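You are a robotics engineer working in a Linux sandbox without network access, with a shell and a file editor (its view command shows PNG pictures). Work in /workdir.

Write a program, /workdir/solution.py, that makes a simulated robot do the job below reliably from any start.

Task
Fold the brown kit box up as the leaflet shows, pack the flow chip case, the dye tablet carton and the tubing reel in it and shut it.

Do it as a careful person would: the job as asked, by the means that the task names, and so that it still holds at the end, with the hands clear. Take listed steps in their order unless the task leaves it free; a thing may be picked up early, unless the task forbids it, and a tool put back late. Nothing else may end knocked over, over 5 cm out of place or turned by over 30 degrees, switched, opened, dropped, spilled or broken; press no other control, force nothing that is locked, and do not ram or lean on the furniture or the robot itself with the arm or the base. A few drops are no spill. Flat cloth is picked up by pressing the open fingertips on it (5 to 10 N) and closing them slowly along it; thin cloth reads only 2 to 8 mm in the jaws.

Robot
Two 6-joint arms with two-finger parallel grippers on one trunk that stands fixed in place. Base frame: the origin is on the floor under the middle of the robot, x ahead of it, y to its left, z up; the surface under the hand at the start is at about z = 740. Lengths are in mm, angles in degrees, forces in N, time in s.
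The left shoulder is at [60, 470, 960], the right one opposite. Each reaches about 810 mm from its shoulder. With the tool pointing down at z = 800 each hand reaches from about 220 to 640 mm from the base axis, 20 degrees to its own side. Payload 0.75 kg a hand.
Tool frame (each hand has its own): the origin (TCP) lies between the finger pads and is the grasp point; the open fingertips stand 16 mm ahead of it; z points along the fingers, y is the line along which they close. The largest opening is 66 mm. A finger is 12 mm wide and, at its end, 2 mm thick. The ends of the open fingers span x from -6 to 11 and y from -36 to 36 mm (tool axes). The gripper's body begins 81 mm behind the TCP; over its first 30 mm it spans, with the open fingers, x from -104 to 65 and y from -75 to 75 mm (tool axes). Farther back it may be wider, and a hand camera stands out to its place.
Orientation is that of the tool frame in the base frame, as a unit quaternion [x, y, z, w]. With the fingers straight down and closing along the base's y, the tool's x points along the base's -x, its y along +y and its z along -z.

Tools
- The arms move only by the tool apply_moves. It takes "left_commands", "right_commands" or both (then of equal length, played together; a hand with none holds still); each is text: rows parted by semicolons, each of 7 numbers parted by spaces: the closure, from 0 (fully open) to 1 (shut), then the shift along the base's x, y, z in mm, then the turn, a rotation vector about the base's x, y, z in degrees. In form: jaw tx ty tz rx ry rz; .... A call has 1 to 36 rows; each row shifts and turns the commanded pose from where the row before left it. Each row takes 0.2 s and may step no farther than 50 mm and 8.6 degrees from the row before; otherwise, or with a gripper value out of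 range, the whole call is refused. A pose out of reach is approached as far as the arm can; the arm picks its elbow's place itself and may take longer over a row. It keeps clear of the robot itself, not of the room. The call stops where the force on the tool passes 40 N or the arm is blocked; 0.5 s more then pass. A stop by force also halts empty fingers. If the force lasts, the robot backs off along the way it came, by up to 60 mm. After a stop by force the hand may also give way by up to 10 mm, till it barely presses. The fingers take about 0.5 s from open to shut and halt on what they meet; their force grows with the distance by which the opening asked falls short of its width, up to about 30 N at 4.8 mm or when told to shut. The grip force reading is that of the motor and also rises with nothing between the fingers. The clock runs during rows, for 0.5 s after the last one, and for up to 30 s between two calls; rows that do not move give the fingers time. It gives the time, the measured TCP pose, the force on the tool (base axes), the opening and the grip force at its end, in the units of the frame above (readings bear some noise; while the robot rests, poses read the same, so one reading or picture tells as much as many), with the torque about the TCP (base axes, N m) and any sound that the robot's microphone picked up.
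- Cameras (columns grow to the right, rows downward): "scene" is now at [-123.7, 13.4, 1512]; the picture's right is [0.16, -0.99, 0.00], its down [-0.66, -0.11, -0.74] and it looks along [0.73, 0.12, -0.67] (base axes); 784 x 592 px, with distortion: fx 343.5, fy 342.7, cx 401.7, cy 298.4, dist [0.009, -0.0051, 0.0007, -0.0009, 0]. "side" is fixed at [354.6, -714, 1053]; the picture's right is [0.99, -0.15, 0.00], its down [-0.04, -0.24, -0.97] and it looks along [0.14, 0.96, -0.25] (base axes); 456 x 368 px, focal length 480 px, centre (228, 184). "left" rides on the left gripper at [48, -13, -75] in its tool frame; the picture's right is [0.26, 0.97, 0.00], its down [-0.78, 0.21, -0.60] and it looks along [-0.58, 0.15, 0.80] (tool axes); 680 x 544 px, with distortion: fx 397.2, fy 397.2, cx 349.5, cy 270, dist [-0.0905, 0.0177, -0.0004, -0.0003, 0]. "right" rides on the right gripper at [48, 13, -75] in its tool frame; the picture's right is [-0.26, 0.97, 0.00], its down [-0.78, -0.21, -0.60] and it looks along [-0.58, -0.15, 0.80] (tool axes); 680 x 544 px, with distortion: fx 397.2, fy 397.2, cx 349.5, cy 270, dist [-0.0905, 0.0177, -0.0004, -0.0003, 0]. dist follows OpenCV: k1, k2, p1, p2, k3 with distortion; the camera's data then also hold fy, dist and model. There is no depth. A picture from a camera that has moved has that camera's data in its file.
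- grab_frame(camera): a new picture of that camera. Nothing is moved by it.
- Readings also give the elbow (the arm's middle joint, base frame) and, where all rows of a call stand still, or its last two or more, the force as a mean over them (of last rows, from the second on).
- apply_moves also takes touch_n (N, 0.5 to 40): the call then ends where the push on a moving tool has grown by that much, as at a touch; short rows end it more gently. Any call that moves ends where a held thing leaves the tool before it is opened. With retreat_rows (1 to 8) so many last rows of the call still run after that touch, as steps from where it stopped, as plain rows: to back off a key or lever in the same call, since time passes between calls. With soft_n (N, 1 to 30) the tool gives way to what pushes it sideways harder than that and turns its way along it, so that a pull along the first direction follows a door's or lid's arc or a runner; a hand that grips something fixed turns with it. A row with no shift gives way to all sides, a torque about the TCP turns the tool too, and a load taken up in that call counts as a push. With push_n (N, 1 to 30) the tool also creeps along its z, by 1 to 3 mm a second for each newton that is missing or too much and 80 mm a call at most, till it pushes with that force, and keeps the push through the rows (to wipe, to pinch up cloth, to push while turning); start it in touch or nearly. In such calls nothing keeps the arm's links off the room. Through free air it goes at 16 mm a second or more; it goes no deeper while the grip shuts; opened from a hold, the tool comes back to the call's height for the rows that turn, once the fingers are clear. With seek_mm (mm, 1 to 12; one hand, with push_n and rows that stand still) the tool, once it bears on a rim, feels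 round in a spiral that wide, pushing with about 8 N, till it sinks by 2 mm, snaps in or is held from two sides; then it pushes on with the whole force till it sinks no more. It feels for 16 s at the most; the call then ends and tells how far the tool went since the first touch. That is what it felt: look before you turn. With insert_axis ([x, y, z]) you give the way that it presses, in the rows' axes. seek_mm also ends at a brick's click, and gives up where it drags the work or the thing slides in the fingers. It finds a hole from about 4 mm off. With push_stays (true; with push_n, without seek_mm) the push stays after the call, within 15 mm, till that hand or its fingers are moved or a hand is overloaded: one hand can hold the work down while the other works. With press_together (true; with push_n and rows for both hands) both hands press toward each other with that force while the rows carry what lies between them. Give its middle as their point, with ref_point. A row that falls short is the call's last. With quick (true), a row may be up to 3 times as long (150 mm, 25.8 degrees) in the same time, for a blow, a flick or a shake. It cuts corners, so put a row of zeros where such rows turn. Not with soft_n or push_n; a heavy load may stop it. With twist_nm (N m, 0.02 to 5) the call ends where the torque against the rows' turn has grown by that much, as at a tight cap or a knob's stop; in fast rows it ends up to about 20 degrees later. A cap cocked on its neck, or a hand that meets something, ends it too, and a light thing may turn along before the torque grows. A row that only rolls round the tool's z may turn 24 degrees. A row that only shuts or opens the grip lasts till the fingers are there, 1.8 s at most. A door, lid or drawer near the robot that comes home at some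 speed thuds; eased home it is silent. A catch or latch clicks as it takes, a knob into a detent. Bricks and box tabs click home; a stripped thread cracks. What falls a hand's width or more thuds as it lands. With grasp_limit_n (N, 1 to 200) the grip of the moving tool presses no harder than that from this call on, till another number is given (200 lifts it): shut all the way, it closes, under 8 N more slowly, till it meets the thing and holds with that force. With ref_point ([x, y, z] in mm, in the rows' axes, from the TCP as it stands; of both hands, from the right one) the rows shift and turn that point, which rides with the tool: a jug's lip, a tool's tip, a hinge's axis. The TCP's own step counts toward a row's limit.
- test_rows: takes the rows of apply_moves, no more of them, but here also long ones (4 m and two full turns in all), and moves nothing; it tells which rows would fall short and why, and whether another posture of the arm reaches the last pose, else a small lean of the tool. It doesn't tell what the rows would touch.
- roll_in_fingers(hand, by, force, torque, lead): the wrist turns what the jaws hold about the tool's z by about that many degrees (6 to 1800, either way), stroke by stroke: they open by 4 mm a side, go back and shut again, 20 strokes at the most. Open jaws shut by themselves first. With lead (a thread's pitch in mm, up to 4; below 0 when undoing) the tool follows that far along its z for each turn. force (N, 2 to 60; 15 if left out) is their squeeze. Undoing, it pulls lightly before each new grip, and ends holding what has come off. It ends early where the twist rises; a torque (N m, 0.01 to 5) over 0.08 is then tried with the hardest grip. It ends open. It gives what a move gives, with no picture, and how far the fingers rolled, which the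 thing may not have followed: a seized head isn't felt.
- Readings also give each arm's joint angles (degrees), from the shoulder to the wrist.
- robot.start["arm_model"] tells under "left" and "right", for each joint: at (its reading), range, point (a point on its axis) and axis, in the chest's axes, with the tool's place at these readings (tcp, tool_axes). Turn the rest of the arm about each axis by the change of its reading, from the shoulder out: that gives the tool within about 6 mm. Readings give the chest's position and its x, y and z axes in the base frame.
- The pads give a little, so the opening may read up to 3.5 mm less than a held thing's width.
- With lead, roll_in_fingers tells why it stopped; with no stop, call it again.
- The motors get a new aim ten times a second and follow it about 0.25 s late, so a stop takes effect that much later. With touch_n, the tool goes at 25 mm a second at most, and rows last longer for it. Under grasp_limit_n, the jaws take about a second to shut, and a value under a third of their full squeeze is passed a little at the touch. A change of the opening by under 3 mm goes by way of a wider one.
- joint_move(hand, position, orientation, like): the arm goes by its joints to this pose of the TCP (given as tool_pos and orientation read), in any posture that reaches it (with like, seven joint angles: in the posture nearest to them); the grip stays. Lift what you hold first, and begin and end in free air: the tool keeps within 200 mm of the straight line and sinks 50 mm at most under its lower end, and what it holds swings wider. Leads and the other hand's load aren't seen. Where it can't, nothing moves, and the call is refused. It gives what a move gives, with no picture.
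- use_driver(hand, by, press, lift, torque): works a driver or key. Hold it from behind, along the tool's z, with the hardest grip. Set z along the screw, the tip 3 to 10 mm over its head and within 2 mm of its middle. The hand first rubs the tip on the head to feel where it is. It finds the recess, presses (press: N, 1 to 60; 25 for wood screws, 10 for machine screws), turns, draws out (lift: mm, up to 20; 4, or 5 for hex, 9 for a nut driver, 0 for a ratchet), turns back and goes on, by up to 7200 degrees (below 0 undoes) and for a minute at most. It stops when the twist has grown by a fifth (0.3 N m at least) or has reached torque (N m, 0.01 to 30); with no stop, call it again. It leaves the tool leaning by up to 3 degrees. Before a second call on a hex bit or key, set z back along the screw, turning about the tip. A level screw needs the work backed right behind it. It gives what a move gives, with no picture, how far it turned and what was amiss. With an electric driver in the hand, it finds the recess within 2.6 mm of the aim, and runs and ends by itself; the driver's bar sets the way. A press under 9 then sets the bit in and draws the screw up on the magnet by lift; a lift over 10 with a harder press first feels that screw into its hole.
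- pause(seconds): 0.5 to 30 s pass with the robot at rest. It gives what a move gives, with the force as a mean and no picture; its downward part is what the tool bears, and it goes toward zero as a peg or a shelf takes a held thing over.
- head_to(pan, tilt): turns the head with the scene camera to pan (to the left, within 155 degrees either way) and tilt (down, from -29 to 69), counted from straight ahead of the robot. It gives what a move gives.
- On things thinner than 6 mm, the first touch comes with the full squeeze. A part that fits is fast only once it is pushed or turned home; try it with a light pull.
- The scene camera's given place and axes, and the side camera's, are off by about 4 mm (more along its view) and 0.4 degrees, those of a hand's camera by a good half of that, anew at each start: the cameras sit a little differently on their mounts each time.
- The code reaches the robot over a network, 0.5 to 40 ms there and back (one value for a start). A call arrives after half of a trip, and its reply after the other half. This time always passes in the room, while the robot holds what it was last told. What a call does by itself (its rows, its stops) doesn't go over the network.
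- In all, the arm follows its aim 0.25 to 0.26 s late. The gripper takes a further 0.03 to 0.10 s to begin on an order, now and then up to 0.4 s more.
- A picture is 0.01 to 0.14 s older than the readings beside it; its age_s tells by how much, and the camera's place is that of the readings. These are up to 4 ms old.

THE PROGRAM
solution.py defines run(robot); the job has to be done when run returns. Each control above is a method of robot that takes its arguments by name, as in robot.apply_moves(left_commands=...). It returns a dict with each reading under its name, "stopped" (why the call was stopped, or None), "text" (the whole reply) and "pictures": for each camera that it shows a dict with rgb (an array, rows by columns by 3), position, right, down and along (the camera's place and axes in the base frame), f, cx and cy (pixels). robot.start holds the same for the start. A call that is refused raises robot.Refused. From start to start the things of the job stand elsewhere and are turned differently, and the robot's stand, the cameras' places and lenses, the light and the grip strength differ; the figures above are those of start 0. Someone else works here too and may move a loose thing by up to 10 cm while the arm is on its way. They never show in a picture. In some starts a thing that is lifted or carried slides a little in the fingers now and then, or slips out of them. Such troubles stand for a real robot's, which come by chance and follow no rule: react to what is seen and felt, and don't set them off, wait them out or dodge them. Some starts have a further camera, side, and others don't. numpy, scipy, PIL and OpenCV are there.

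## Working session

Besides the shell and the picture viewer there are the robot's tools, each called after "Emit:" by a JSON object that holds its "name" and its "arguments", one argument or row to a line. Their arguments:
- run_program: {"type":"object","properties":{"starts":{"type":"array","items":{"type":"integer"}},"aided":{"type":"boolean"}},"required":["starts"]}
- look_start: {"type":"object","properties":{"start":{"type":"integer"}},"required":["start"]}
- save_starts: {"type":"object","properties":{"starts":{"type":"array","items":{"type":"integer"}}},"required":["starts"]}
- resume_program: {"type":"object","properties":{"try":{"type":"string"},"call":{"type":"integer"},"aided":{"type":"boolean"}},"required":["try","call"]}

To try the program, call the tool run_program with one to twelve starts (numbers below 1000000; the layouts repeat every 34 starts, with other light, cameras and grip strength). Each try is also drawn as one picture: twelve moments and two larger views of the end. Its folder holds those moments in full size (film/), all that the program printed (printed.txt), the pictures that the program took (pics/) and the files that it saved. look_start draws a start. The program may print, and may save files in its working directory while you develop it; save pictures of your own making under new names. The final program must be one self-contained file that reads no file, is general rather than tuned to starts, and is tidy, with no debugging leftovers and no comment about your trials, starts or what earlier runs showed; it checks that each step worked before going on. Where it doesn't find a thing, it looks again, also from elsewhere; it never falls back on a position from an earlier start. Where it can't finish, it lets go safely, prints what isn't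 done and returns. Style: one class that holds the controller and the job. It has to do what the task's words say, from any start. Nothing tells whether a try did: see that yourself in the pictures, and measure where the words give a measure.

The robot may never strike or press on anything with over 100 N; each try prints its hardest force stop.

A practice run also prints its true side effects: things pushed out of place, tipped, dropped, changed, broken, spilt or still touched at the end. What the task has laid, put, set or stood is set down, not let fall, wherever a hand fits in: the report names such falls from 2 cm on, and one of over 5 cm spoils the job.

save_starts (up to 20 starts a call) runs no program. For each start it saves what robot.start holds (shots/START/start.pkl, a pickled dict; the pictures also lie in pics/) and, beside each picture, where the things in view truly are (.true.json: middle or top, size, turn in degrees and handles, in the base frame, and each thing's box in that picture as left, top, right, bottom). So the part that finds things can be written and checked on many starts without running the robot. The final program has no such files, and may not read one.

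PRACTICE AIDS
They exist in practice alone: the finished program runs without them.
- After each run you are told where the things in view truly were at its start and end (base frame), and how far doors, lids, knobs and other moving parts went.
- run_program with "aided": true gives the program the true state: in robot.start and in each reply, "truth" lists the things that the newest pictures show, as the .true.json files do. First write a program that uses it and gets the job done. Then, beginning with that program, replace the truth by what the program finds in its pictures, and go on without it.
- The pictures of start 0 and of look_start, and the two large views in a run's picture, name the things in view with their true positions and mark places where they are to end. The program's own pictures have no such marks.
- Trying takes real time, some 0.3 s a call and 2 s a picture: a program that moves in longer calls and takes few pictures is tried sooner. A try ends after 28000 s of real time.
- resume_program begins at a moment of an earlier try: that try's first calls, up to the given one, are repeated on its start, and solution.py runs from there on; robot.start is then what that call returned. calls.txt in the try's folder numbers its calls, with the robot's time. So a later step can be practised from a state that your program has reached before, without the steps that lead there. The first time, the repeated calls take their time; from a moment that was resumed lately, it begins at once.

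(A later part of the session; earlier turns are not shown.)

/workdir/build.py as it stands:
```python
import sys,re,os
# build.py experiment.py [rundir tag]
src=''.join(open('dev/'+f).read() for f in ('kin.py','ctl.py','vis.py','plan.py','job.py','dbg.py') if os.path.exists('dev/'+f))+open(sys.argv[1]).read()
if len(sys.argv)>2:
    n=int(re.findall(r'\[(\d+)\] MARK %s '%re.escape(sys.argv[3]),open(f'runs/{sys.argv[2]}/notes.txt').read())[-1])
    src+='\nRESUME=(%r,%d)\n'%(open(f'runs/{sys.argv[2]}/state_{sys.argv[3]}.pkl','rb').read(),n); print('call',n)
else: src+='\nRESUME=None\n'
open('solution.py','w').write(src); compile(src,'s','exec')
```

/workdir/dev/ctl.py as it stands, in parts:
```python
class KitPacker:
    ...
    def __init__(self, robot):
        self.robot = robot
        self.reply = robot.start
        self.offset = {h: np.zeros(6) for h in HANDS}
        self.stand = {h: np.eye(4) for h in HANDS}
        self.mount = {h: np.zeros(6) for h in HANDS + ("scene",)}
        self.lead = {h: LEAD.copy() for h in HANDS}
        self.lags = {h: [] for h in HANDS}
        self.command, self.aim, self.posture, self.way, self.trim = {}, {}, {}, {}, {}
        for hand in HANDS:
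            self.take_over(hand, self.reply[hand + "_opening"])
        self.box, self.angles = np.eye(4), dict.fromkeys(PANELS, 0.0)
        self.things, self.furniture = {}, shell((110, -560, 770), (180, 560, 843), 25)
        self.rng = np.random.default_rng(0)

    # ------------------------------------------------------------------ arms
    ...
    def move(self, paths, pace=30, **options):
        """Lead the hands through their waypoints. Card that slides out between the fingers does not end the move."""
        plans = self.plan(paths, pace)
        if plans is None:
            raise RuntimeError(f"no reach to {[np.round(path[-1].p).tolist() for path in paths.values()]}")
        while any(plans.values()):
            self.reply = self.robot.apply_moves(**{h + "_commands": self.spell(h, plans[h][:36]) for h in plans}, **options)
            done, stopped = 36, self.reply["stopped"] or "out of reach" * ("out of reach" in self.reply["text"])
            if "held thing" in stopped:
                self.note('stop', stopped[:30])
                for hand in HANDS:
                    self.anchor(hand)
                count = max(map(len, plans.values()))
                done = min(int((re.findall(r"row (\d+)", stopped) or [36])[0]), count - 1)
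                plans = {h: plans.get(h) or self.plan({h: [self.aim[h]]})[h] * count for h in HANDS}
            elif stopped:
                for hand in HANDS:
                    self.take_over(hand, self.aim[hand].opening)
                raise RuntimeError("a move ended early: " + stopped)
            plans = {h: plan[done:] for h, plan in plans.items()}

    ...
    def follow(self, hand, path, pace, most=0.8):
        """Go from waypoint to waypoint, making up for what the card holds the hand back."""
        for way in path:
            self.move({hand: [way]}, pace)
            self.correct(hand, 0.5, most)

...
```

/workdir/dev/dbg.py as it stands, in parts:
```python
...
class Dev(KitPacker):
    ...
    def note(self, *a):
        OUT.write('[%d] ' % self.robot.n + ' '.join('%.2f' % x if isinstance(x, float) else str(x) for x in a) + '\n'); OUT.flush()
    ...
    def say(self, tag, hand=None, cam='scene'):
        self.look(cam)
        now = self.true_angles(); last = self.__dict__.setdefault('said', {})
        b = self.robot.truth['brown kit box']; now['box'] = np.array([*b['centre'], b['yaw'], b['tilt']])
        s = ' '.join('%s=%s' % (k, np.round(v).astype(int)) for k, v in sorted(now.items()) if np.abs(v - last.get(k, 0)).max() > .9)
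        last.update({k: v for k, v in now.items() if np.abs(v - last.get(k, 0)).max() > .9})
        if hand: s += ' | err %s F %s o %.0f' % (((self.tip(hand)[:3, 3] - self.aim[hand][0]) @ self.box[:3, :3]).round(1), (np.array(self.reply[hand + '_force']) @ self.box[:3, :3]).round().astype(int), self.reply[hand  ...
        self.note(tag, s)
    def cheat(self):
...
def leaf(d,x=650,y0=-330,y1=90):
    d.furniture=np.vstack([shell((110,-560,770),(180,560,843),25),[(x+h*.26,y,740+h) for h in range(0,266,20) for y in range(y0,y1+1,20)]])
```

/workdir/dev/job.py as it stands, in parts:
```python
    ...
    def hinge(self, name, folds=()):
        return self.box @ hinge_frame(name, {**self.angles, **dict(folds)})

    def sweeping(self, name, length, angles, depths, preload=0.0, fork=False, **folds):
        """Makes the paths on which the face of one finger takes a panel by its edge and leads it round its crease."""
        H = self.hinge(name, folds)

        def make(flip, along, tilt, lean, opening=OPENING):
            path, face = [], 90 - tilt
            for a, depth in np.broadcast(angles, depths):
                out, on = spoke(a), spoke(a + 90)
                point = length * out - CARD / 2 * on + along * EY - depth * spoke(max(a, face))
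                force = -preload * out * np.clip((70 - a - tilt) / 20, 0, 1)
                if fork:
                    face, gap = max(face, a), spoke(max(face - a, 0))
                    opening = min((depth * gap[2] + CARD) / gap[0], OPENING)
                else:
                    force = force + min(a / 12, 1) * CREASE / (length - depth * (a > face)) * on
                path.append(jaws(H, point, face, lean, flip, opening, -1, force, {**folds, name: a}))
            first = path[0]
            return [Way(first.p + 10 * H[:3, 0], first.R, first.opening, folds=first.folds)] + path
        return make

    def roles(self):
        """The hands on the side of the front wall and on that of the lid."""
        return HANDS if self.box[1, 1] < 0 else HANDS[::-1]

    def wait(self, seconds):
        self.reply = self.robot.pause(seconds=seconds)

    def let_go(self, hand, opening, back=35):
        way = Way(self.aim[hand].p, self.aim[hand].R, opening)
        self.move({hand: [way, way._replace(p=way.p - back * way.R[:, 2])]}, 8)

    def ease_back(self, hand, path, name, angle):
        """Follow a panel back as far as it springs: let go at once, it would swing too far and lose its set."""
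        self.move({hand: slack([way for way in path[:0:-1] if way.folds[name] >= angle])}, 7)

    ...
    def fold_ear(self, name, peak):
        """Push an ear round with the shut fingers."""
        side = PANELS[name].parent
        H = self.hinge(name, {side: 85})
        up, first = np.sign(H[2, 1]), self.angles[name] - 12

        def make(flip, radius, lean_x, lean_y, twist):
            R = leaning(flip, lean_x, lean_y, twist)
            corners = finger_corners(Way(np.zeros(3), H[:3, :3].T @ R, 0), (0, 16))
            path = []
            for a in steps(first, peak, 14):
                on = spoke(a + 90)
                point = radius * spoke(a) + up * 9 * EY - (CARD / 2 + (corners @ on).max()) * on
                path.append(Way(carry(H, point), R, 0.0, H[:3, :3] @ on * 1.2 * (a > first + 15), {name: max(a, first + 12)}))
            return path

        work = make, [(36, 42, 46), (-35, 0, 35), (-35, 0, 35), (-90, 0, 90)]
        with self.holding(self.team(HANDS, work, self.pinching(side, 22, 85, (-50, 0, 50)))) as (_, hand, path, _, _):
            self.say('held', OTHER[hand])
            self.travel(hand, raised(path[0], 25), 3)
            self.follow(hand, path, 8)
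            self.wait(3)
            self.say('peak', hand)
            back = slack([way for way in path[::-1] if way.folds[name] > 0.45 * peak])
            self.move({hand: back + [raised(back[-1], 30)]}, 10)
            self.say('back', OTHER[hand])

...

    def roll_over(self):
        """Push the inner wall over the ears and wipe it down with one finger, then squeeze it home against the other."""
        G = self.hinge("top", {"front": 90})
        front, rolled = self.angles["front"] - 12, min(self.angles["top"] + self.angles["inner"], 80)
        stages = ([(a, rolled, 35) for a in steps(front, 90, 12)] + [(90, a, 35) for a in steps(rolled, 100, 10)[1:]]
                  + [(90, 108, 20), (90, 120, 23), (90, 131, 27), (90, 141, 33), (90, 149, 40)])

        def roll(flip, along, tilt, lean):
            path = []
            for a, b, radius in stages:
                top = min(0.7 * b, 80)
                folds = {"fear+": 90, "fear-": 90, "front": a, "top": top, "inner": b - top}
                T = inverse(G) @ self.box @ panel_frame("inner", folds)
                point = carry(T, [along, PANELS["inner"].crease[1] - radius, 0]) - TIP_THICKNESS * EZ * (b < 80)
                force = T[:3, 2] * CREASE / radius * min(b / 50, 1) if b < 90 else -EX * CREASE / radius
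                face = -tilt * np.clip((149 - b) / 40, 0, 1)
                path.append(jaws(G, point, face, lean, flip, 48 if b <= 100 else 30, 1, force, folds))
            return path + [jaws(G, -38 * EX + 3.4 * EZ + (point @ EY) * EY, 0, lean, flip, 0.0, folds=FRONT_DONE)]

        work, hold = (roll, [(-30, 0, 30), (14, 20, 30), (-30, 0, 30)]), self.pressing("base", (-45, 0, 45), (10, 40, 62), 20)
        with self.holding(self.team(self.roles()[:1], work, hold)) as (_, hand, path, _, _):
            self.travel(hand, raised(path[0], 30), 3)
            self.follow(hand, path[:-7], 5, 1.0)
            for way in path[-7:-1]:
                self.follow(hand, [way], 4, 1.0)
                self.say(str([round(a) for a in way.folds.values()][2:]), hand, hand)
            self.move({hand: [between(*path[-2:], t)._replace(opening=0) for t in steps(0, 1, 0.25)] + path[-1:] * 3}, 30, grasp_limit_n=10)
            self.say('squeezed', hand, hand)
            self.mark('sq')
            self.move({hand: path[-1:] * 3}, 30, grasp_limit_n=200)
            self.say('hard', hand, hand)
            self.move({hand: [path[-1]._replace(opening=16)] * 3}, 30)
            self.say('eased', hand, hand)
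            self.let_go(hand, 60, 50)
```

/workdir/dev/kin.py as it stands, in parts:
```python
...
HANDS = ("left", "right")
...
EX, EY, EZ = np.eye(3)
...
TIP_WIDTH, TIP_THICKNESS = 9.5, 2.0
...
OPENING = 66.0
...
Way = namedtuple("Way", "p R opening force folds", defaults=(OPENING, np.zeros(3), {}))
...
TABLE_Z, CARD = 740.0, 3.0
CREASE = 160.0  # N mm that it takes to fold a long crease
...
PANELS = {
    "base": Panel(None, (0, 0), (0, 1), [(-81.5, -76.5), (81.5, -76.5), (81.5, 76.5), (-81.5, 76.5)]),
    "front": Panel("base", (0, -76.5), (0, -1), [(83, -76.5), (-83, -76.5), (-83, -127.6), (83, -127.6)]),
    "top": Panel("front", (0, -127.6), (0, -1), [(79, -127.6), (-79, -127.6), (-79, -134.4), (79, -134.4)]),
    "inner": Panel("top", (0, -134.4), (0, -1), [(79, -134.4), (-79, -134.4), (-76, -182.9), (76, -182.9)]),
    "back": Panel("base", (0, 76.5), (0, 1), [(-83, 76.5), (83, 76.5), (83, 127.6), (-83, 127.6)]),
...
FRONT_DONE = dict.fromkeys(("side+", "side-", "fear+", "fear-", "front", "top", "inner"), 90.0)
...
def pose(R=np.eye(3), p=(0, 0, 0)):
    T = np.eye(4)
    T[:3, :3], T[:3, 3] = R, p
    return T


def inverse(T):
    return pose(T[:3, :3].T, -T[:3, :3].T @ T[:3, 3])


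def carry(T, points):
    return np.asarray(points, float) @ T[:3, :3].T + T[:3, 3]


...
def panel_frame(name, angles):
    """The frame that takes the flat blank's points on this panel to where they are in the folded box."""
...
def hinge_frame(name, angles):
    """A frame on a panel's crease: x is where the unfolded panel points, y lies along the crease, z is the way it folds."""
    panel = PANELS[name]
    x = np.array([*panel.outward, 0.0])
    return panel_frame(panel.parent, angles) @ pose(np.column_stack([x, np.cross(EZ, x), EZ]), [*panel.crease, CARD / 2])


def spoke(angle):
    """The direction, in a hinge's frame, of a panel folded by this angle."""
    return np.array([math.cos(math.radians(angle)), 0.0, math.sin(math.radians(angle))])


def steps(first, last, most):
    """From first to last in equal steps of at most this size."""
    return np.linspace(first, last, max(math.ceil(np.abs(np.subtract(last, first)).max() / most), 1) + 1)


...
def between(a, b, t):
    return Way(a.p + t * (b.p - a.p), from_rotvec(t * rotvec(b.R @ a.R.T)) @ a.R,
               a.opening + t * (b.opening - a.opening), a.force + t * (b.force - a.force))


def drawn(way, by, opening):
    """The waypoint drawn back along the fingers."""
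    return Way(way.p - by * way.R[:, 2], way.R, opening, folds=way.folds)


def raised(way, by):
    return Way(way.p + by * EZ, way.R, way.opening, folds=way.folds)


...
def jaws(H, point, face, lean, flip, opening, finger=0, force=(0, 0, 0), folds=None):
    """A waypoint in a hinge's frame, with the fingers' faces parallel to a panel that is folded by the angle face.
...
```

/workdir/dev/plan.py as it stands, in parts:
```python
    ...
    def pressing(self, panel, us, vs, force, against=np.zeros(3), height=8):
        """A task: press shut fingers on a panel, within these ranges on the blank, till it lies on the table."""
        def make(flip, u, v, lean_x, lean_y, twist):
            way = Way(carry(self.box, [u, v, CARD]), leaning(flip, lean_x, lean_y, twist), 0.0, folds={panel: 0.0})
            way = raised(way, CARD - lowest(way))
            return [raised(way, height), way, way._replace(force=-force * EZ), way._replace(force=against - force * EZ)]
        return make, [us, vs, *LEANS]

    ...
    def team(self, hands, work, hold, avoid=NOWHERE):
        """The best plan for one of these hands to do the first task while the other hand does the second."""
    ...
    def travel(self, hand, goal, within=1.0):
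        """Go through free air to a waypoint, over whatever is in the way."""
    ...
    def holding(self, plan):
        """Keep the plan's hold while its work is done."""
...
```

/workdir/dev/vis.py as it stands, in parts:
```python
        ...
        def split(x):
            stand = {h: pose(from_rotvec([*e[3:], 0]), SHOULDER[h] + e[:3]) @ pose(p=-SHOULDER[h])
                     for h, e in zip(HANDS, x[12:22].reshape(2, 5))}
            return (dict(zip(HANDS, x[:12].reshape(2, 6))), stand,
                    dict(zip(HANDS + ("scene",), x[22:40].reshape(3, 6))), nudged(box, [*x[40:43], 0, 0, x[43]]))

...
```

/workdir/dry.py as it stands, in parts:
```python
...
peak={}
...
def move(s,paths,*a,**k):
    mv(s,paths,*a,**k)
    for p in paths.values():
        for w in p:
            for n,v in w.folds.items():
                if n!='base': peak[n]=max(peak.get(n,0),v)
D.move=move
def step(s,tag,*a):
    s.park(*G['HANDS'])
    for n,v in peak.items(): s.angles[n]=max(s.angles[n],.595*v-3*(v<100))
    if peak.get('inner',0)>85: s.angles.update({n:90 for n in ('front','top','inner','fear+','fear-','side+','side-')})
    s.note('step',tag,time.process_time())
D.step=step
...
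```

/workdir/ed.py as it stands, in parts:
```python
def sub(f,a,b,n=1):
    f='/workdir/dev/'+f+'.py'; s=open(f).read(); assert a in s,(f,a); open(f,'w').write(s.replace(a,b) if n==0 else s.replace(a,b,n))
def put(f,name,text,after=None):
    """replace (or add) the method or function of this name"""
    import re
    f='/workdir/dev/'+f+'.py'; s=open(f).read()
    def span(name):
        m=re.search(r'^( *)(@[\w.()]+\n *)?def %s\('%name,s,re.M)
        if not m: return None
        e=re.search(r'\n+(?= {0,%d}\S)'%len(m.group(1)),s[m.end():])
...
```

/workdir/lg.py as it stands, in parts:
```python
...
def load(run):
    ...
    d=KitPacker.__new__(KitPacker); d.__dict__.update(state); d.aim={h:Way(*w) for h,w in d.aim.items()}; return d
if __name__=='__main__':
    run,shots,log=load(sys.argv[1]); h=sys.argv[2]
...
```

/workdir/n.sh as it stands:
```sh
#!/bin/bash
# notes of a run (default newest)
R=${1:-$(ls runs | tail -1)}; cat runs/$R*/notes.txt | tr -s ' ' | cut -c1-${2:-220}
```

Emit:
{"name": "resume_program", "arguments": {
  "try": "037_start2",
  "call": 304,
  "aided": true
}}

```text
start 2: the program ran to its end; ended at 688 s after 23 calls; force stops 0; side effects: kitbox is still touched; picture: runs/038_start2/film.png
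truly, at the start (base frame, mm): brown kit box middle [409.0, 7.0, 741.0], turned -174.0 degrees; flow chip case middle [539.0, 295.0, 749.0], turned 75.0 degrees; brown kit box inside top [409.0, 6.0, 743.0], turned -174.0 degrees; dye tablet carton middle [351.0, 259.0, 749.0], turned 76.0 degrees; tubing reel middle [324.0, -370.0, 749.0], turned -8.0 degrees; brown kit box right back ear middle [312.0, -105.0, 741.0], turned to 0.0 degrees (shut 90.0, open 0.0); brown kit box right lid wing middle [333.0, -204.0, 741.0], turned to 0.0 degrees (shut 90.0, open 0.0); brown kit box back wall middle [419.0, -95.0, 741.0], turned to -0.0 degrees (shut 90.0, open 0.0); brown kit box lid middle [429.0, -191.0, 741.0], turned to 0.0 degrees (shut 90.0, open 0.0); brown kit box right side middle [302.0, -4.0, 741.0], turned to -0.0 degrees (shut 90.0, open 0.0); brown kit box inner wall middle [393.0, 166.0, 741.0], turned to -0.0 degrees (shut 90.0, open 0.0); brown kit box lid flap middle [438.0, -283.0, 741.0], turned to 0.0 degrees (shut 90.0, open 0.0); brown kit box wall top middle [395.0, 138.0, 741.0], turned to -0.0 degrees (shut 90.0, open 0.0); brown kit box left back ear middle [525.0, -83.0, 741.0], turned to 0.0 degrees (shut 90.0, open 0.0); brown kit box left lid wing middle [525.0, -185.0, 741.0], turned to 0.0 degrees (shut 90.0, open 0.0); brown kit box front wall middle [398.0, 109.0, 741.0], turned to -0.0 degrees (shut 90.0, open 0.0)
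truly, at the end (base frame, mm): brown kit box middle [403.0, 9.0, 741.0], turned -173.0 degrees; flow chip case middle [539.0, 295.0, 749.0], turned 75.0 degrees; brown kit box inside top [403.0, 7.0, 743.0], turned -173.0 degrees; dye tablet carton middle [351.0, 259.0, 749.0], turned 76.0 degrees; tubing reel middle [324.0, -370.0, 749.0], turned -8.0 degrees; brown kit box front wall middle [393.0, 85.0, 767.0], turned to 89.5 degrees (shut 90.0, open 0.0); brown kit box inner wall middle [394.0, 78.0, 769.0], turned to 99.4 degrees (shut 90.0, open 0.0); brown kit box wall top middle [394.0, 82.0, 793.0], turned to 79.7 degrees (shut 90.0, open 0.0); brown kit box back wall middle [415.0, -93.0, 741.0], turned to 0.1 degrees (shut 90.0, open 0.0); brown kit box right front ear middle [341.0, 76.0, 768.0], turned to 89.6 degrees (shut 90.0, open 0.0); brown kit box left front ear middle [446.0, 88.0, 768.0], turned to 89.6 degrees (shut 90.0, open 0.0); brown kit box right back ear middle [330.0, -102.0, 767.0], turned to -5.6 degrees (shut 90.0, open 0.0); brown kit box right side middle [321.0, -1.0, 767.0], turned to 88.8 degrees (shut 90.0, open 0.0); brown kit box left back ear middle [496.0, -82.0, 767.0], turned to -0.9 degrees (shut 90.0, open 0.0); brown kit box left side middle [484.0, 19.0, 767.0], turned to 88.8 degrees (shut 90.0, open 0.0); brown kit box lid middle [426.0, -186.0, 763.0], turned to 17.2 degrees (shut 90.0, open 0.0)
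truly, parts that move: brown kit box right back ear turns from 90 (shut) to 0 (open) degrees: 0 at the start, -5.7 to 0 on the way, -5.6 at the end; brown kit box right lid wing turns from 90 (shut) to 0 (open) degrees: 0 at the start, 0 to 0.2 on the way, 0.2 at the end; brown kit box back wall turns from 90 (shut) to 0 (open) degrees: -0 at the start, -0 to 0.7 on the way, 0.1 at the end; brown kit box lid turns from 90 (shut) to 0 (open) degrees: 0 at the start, 0 to 17.2 on the way, 17.2 at the end; brown kit box right side turns from 90 (shut) to 0 (open) degrees: -0 at the start, -0 to 90.2 on the way, 88.8 at the end; brown kit box inner wall turns from 90 (shut) to 0 (open) degrees: -0 at the start, -0 to 106.5 on the way, 99.4 at the end; brown kit box lid flap turns from 90 (shut) to 0 (open) degrees: 0 at the start, 0 to 1 on the way, 1 at the end; brown kit box wall top turns from 90 (shut) to 0 (open) degrees: -0 at the start, -0 to 97.6 on the way, 79.7 at the end
```

```bash
cd /workdir && ./n.sh | tail -22
```

```text
[305] start | err [1.4 7. 3.9] F [-1 7 0] o 22
[309] t5 box=[ 401 10 741 -172 0] inner=86 side+=89 side-=89 top=81 | err [ 1. -0.7 3.5] F [ 1 -2 4] o 16
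[311] t10 box=[ 402 10 741 -173 0] inner=97 top=74 | err [-0.1 -4.1 1.9] F [ 3 -5 6] o 14
[313] t15 box=[ 402 9 741 -173 0] front=90 inner=106 top=69 | err [-1.2 -6.4 0.4] F [ 1 -5 7] o 13
[315] t20 top=65 | err [-1.3 -7.9 -0.3] F [ 3 -8 6] o 16
[317] t10 inner=102 top=72 | err [-1.6 -3.3 1.5] F [ 5 -9 9] o 13
[319] t0 box=[ 403 9 741 -173 0] fear+=91 fear-=91 inner=104 top=70 | err [-1.5 2.2 4.2] F [ 2 -5 8] o 12
[321] t-8 front=90 inner=106 top=74 | err [-1.7 4.5 5.8] F [ 1 -2 4] o 10
[322] heard: click, click
[323] t-15 inner=100 top=80 | err [-1.6 7. 7.2] F [ 2 -2 5] o 13
[325] t0 fear+=90 fear-=90 | err [-1.5 0.1 5.4] F [-1 -1 3] o 8
[327] eased front=90 inner=99 | err [-0.6 0.1 0.3] F [-1 3 -1] o 19
```

```bash
cd /workdir
python3 - <<'E'
import sys; sys.path.insert(0,'/workdir')
from ed import *
sub('ctl','''            done, stopped = 36,''','''            self.clicks += self.reply.get("heard", "").count("click")
            done, stopped = 36,''')
sub('ctl','        self.rng = np.random.default_rng(0)\n','        self.rng, self.clicks = np.random.default_rng(0), 0\n')
put('job','roll_over','''
    def roll_over(self):
        """Push the inner wall over the ears with one finger, squeeze it against the other and rock its tabs home."""
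        G, clicks = self.hinge("top", {"front": 90}), self.clicks
        front, rolled = self.angles["front"] - 12, min(self.angles["top"] + self.angles["inner"], 80)
        stages = ([(a, rolled) for a in steps(front, 90, 12)]
                  + [(90, a) for a in (*steps(rolled, 100, 10)[1:], 116, 130, 142)])

        def roll(flip, along, tilt, lean):
            path = []
            for a, b in stages:
                top = min(0.7 * b, 68)
                folds = {"fear+": 90, "fear-": 90, "front": a, "top": top, "inner": b - top}
                T = inverse(G) @ self.box @ panel_frame("inner", folds)
                point, face = carry(T, [along, -170, 0]) - TIP_THICKNESS * EZ * (b < 80), -tilt * min((150 - b) / 50, 1)
                opening = 48 if b <= 100 else (point - [1.5, 0, -3]) @ spoke(face + 90)
                path.append(jaws(G, point, face, lean, flip, opening, 1, 4 * T[:3, 2] if b < 90 else -5 * EX, folds))
            return path + [jaws(G, [-5, point[1], 3.4] - 33 * spoke(face), face, lean, flip, 0.0, 0, -3 * EX, FRONT_DONE)
                           for face in (0, -12, 18)]

        work, hold = (roll, [(-30, 0, 30), (14, 20, 30), (-30, 0, 30)]), self.pressing("base", (-45, 0, 45), (10, 40, 62), 20)
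        with self.holding(self.team(self.roles()[:1], work, hold)) as (_, hand, (*path, upright, out, inward), _, _):
            self.travel(hand, raised(path[0], 30), 3)
            self.follow(hand, path[:-3], 5, 1.0)
            self.say('100', hand, hand)
            self.follow(hand, path[-3:], 5, 1.0)
            self.say('142', hand, hand)
            self.move({hand: [between(path[-1], upright, t)._replace(opening=0) for t in (0, 0.3, 0.6, 1, 1, 1, 1)]}, grasp_limit_n=10)
            self.say('squeezed', hand, hand)
            for attempt in range(4):
                jammed = self.reply[hand + "_opening"] > 14
                self.move({hand: [out]}, 4, grasp_limit_n=200 if jammed else 8)
                self.say('out', hand, hand)
                self.move({hand: [out, out, inward, upright]}, 4, grasp_limit_n=200)
                self.say('rocked', hand, hand)
                if self.clicks > clicks:
                    break
            self.let_go(hand, 60, 50)
''')
put('plan','pinching','''
    def pinching(self, name, radius, angle, along, aside=0.0):
        """A task: take a wall between the fingers, down to this distance from its crease."""
        H = self.hinge(name)

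        def make(flip, place, lean):
            way = jaws(H, radius * spoke(angle) + place * EY + aside * spoke(angle + 90), angle, lean, flip, 0.0,
                       folds=FRONT_DONE if name == "front" else {name: angle})
            return [drawn(way, (66 - radius) / spoke(lean)[0], 34), drawn(way, 0, 34), way, way]
        return make, [along, (-48, 0, 48)]
''')
put('plan','front_grip','''
    def front_grip(self):
        return self.pinching("front", 12, 90, (-40, 0, 40), 3.4)
''','pinching')
sub('job','''        H = self.hinge(name, {side: 85})
''','''        locked = name.startswith("bear")
        H = self.hinge(name, {side: 89 if locked else 85})
''')
sub('job','''        with self.holding(self.team(HANDS, work, self.pinching(side, 22, 85, (-50, 0, 50)))) as''','''        hold = self.front_grip() if locked else self.pinching(side, 22, 85, (-50, 0, 50))
        with self.holding(self.team(HANDS, work, hold)) as''')
put('job','sweeping','''
    def sweeping(self, name, length, angles, depths, preload=0.0, fork=False, **folds):
        """Makes the paths on which the face of one finger takes a panel by its edge and leads it round its crease."""
        H = self.hinge(name, folds)
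        return self.stroking(H, [(length, a, depth, {**folds, name: a}) for a, depth in np.broadcast(angles, depths)], preload, fork)

    @staticmethod
    def stroking(H, stages, preload=0.0, fork=False):
        """The same for an edge whose stages are given: distance and angle from a hinge, the finger's depth, the folds."""
        def make(flip, along, tilt, lean, opening=OPENING):
            path, face = [], 90 - tilt
            for length, a, depth, folds in stages:
                out, on = spoke(a), spoke(a + 90)
                point = length * out - CARD / 2 * on + along * EY - depth * spoke(max(a, face))
                force = -preload * out * np.clip((70 - a - tilt) / 20, 0, 1)
                if fork:
                    face, gap = max(face, a), spoke(max(face - a, 0))
                    opening = min((depth * gap[2] + CARD) / gap[0], OPENING)
                else:
                    force = force + min(a / 12, 1) * CREASE / (length - depth * (a > face)) * on
                path.append(jaws(H, point, face, lean, flip, opening, -1, force, folds))
            first = path[0]
            return [Way(first.p + 10 * H[:3, 0], first.R, first.opening, folds=first.folds)] + path
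        return make
''')
put('job','prop_lid','''
    def prop_lid(self, back=66, lid=40):
        """Lift the lid by its end till it and the back wall stay well up."""
        stages, last = [], "flap" if self.angles["flap"] < 45 else "lid"
        for a, b in steps([self.angles["back"], self.angles["lid"]], [back, max(lid, self.angles["lid"])], 5):
            folds = {"back": a, "lid": b, "flap": self.angles["flap"]}
            x, _, z = carry(inverse(hinge_frame("back", {})) @ panel_frame(last, folds), [0, PANELS[last].corners[2][1], CARD / 2])
            stages.append((math.hypot(x, z), math.degrees(math.atan2(z, x)), min(z - 2, 30), folds))
        work = self.stroking(self.hinge("back"), stages), [(-35, 0, 35), (20, 35, 45), (-35, 0, 35)]
        hold = self.pressing("base", (-40, 0, 40), (-35, -20, 0), 15)
        with self.holding(self.team(self.roles()[1:], work, hold)) as (_, hand, path, _, _):
            self.travel(hand, raised(path[0], 10), 3)
            self.move({hand: path}, 10)
            self.wait(3)
            self.say('peak', hand)
            self.ease_back(hand, path, "back", 0.4 * back)
            self.let_go(hand, OPENING, 50)
''')
put('job','lead','''
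    def lead_panel(self, name, radius, ranges, *poses):
        """Take a panel of the lid between the fingers and lead it through these sets of the creases' angles."""
        names = sorted({name, *poses[0]})
        keys = [[self.angles[n] for n in names]] + [[pose.get(n, self.angles[n]) for n in names] for pose in poses]
        legs = [[dict(zip(names, folds)) for folds in steps(a, b, 10)] for a, b in zip(keys, keys[1:])]
        stages = [(self.hinge(name, folds), folds) for leg in legs for folds in leg]

        def make(flip, along, lean):
            path = [jaws(H, radius * spoke(folds[name]) + along * EY, folds[name], lean, flip, 0.0, folds=folds) for H, folds in stages]
            return [drawn(path[0], 0, 50)] + path

        with self.holding(self.team(self.roles()[1:], (make, ranges), self.front_grip())) as (_, hand, path, _, _):
            out = 75 if name == "lid" else 40
            self.travel(hand, drawn(path[0], out, 50), 3)
            self.move({hand: path[:2] + path[1:2]}, 10)
            self.say('gripped', hand)
            self.move({hand: path[1:-len(legs[-1])]}, 8)
            self.wait(3)
            self.say('peak', hand)
            self.move({hand: path[-len(legs[-1]):]}, 8)
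            self.let_go(hand, 50, out)
''')
E
cat > e17.py <<'E'
def experiment(d):
    leaf(d); d.say('start'); d.cheat(); d.clicks=0
    d.roll_over(); d.step('roll')
    if d.angles['front']<85: return
    d.fold_ear('bear+',152); d.step('b+','bear+')
    d.fold_ear('bear-',152); d.step('b-','bear-')
    d.prop_lid(); d.step('prop','back','lid','flap')
    d.lead_panel('lid',125,[(-25,0,25),(-30,0,30)],{'back':88,'lid':10,'flap':0},{'back':52,'lid':15,'flap':0}); d.step('back','back','lid')
    for m,s in (('+',1),('-',-1)):
        d.lead_panel('wing'+m,24,[np.sort([s*26,s*30,s*33]),np.sort([s*55,s*75,s*95])],{'wing'+m:90},{'wing'+m:50}); d.step('w'+m,'wing'+m,'back','lid')
    d.lead_panel('flap',20,[(-20,0,20),(-40,0,40)],{'back':15,'lid':0,'flap':90},{'back':17,'lid':0,'flap':50}); d.step('flap','back','lid','flap')
E
python3 - <<'E'
s=open('/workdir/dry.py').read()
s=s.replace("if n!='base': peak[n]=max(peak.get(n,0),v)","if n!='base': peak[n]=max(peak.get(n,0),v); last[n]=v")
s=s.replace("peak={}","peak={}; last={}")
s=s.replace("    if peak.get('inner',0)>85:","    if tag in('back','flap'): s.angles.update({n:last[n] for n in ('back','lid')})\n    if peak.get('inner',0)>85:")
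s=s.replace("    s.note('step'","    peak.clear(); s.note('step'")
open('/workdir/dry.py','w').write(s)
exec(open('/workdir/lg.py').read().split("if __name__")[0])
_,s,l=load('038'); print([repr(r['heard']) for _,_,r in l if 'heard' in r])
E
python3 build.py e17.py 033_start2 front; python3 dry.py 033_start2
```

```text
["'click, click'"]
call 265
[265] plan 0.46 left [ 1. -2. 18. 27.]
[292] step roll 4.83
[292] plan 0.35 right [-1. 42. 10. -7. 28.]
[316] step b+ 7.95
[316] plan 0.14 right [  1.  43.  24.  -8. -28.]
[339] step b- 10.30
[339] plan 0.01 right [ 1.  0. 35.  0.]
[352] step prop 11.75
[352] plan 0.10 right [ 1. -6. -2.]
[367] step back 13.03
[367] plan 0.08 right [ 1. 30. 78.]
[380] step w+ 14.02
[380] plan 1.02 right [  1. -33. -83.]
[393] step w- 17.38
[393] plan 0.08 right [1. 0. 0.]
[406] step flap 18.62
```

Emit:
{"name": "resume_program", "arguments": {
  "try": "033_start2",
  "call": 265,
  "aided": true
}}

```text
start 2: the program ran to its end; ended at 722 s after 53 calls; force stops 0; side effects: none; picture: runs/039_start2/film.png
truly, at the start (base frame, mm): brown kit box middle [409.0, 7.0, 741.0], turned -174.0 degrees; flow chip case middle [539.0, 295.0, 749.0], turned 75.0 degrees; brown kit box inside top [409.0, 6.0, 743.0], turned -174.0 degrees; dye tablet carton middle [351.0, 259.0, 749.0], turned 76.0 degrees; tubing reel middle [324.0, -370.0, 749.0], turned -8.0 degrees; brown kit box right back ear middle [312.0, -105.0, 741.0], turned to 0.0 degrees (shut 90.0, open 0.0); brown kit box right lid wing middle [333.0, -204.0, 741.0], turned to 0.0 degrees (shut 90.0, open 0.0); brown kit box back wall middle [419.0, -95.0, 741.0], turned to -0.0 degrees (shut 90.0, open 0.0); brown kit box lid middle [429.0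, -191.0, 741.0], turned to 0.0 degrees (shut 90.0, open 0.0); brown kit box right side middle [302.0, -4.0, 741.0], turned to -0.0 degrees (shut 90.0, open 0.0); brown kit box inner wall middle [393.0, 166.0, 741.0], turned to -0.0 degrees (shut 90.0, open 0.0); brown kit box lid flap middle [438.0, -283.0, 741.0], turned to 0.0 degrees (shut 90.0, open 0.0); brown kit box wall top middle [395.0, 138.0, 741.0], turned to -0.0 degrees (shut 90.0, open 0.0); brown kit box left back ear middle [525.0, -83.0, 741.0], turned to 0.0 degrees (shut 90.0, open 0.0); brown kit box left lid wing middle [525.0, -185.0, 741.0], turned to 0.0 degrees (shut 90.0, open 0.0); brown kit box front wall middle [398.0, 109.0, 741.0], turned to -0.0 degrees (shut 90.0, open 0.0)
truly, at the end (base frame, mm): brown kit box middle [396.0, 12.0, 741.0], turned -170.0 degrees; flow chip case middle [539.0, 295.0, 749.0], turned 75.0 degrees; brown kit box inside top [396.0, 10.0, 743.0], turned -170.0 degrees; dye tablet carton middle [351.0, 259.0, 749.0], turned 76.0 degrees; tubing reel middle [324.0, -370.0, 749.0], turned -8.0 degrees; brown kit box lid flap middle [446.0, -267.0, 793.0], turned to 0.9 degrees (shut 90.0, open 0.0); brown kit box right lid wing middle [336.0, -201.0, 765.0], turned to 0.2 degrees (shut 90.0, open 0.0); brown kit box lid middle [430.0, -181.0, 764.0], turned to 18.2 degrees (shut 90.0, open 0.0); brown kit box wall top middle [377.0, 118.0, 785.0], turned to 34.2 degrees (shut 90.0, open 0.0); brown kit box left lid wing middle [526.0, -167.0, 765.0], turned to 0.2 degrees (shut 90.0, open 0.0); brown kit box inner wall middle [381.0, 95.0, 798.0], turned to 71.3 degrees (shut 90.0, open 0.0); brown kit box right back ear middle [328.0, -104.0, 767.0],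 turned to -5.6 degrees (shut 90.0, open 0.0); brown kit box front wall middle [380.0, 103.0, 762.0], turned to 52.0 degrees (shut 90.0, open 0.0); brown kit box left front ear middle [438.0, 96.0, 771.0], turned to 85.5 degrees (shut 90.0, open 0.0); brown kit box right front ear middle [329.0, 75.0, 770.0], turned to 87.5 degrees (shut 90.0, open 0.0); brown kit box back wall middle [414.0, -89.0, 741.0], turned to -0.0 degrees (shut 90.0, open 0.0)
truly, parts that move: brown kit box right back ear turns from 90 (shut) to 0 (open) degrees: 0 at the start, -5.7 to 0 on the way, -5.6 at the end; brown kit box right lid wing turns from 90 (shut) to 0 (open) degrees: 0 at the start, 0 to 0.2 on the way, 0.2 at the end; brown kit box back wall turns from 90 (shut) to 0 (open) degrees: -0 at the start, -0 to 0.2 on the way, -0 at the end; brown kit box lid turns from 90 (shut) to 0 (open) degrees: 0 at the start, 0 to 18.2 on the way, 18.2 at the end; brown kit box right side turns from 90 (shut) to 0 (open) degrees: -0 at the start, -0 to 88.1 on the way, 84.7 at the end; brown kit box inner wall turns from 90 (shut) to 0 (open) degrees: -0 at the start, -0 to 119.7 on the way, 71.3 at the end; brown kit box lid flap turns from 90 (shut) to 0 (open) degrees: 0 at the start, 0 to 1 on the way, 0.9 at the end; brown kit box wall top turns from 90 (shut) to 0 (open) degrees: -0 at the start, -0 to 60 on the way, 34.2 at the end
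```

```bash
cd /workdir && ./n.sh | grep -v MARK
```

```text
[266] start 
[266] plan 0.52 left [ 1. 5. 20. 5.]
[286] 100 box=[ 401 11 741 -172 0] fear+=99 fear-=98 front=91 inner=47 side-=84 top=52 | err [-1.1 0.3 1. ] F [ 2 -2 9] o 48
[287] stop stopped in row 2 (left hand): 
[293] 142 box=[ 402 8 741 -173 0] fear+=89 fear-=89 front=88 inner=87 lid=18 side+=86 side-=86 top=55 | err [0.5 1.4 1.9] F [ 0 -2 5] o 34
[295] squeezed front=89 inner=108 side+=87 side-=87 top=58 | err [0.9 7.7 7.9] F [ 1 -2 10] o 18
[297] out front=90 inner=119 side+=88 side-=88 | err [ 0.6 -1.4 4.9] F [ 2 -4 12] o 11
[299] rocked box=[ 400 9 741 -172 0] top=60 | err [3.5 2.8 3. ] F [1 0 4] o 8
[301] out top=57 | err [ 2.9 -2. 1.7] F [ 3 -3 9] o 12
[303] rocked top=60 | err [3.6 2.7 0.6] F [0 3 2] o 8
[305] out top=57 | err [ 3.5 -2. -0.5] F [ 1 -1 4] o 12
[307] rocked box=[ 399 10 741 -172 0] top=60 | err [ 5. 1.9 -1. ] F [-1 4 0] o 8
[309] out top=57 | err [ 4.3 -2.6 -2.3] F [ 2 -2 4] o 12
[311] rocked top=60 | err [ 4.9 1.9 -2.4] F [0 4 0] o 8
[318] => roll box=[ 396 12 741 -170 0] fear+=88 fear-=86 front=52 inner=71 side+=85 side-=82 top=34
```

```bash
cd /workdir && ls && wc -l dev/*.py
```

```text
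a1.py
a2.py
a3.py
a4.py
a5.py
a6.py
a7.py
a8.py
build.py
dev
dry.py
e10.py
e11.py
e12.py
e13.py
e14.py
e15.py
e16.py
e17.py
e3.py
e4.py
e5.py
e6.py
e7.py
e8.py
e9.py
ed.py
exp1.py
exp2.py
fit.pkl
geo.py
half.py
lg.py
lib.py
mont.py
n.sh
ov.py
pics
plot.py
runs
shots
solution.py
start0
t1.py
t2.py
t3.py
t4.py
t5.py
t6.py
t7.py
t8.py
t9.py
  170 dev/ctl.py
  114 dev/dbg.py
  243 dev/job.py
  316 dev/kin.py
  151 dev/plan.py
   21 dev/util.py
  139 dev/vis.py
 1154 total
```

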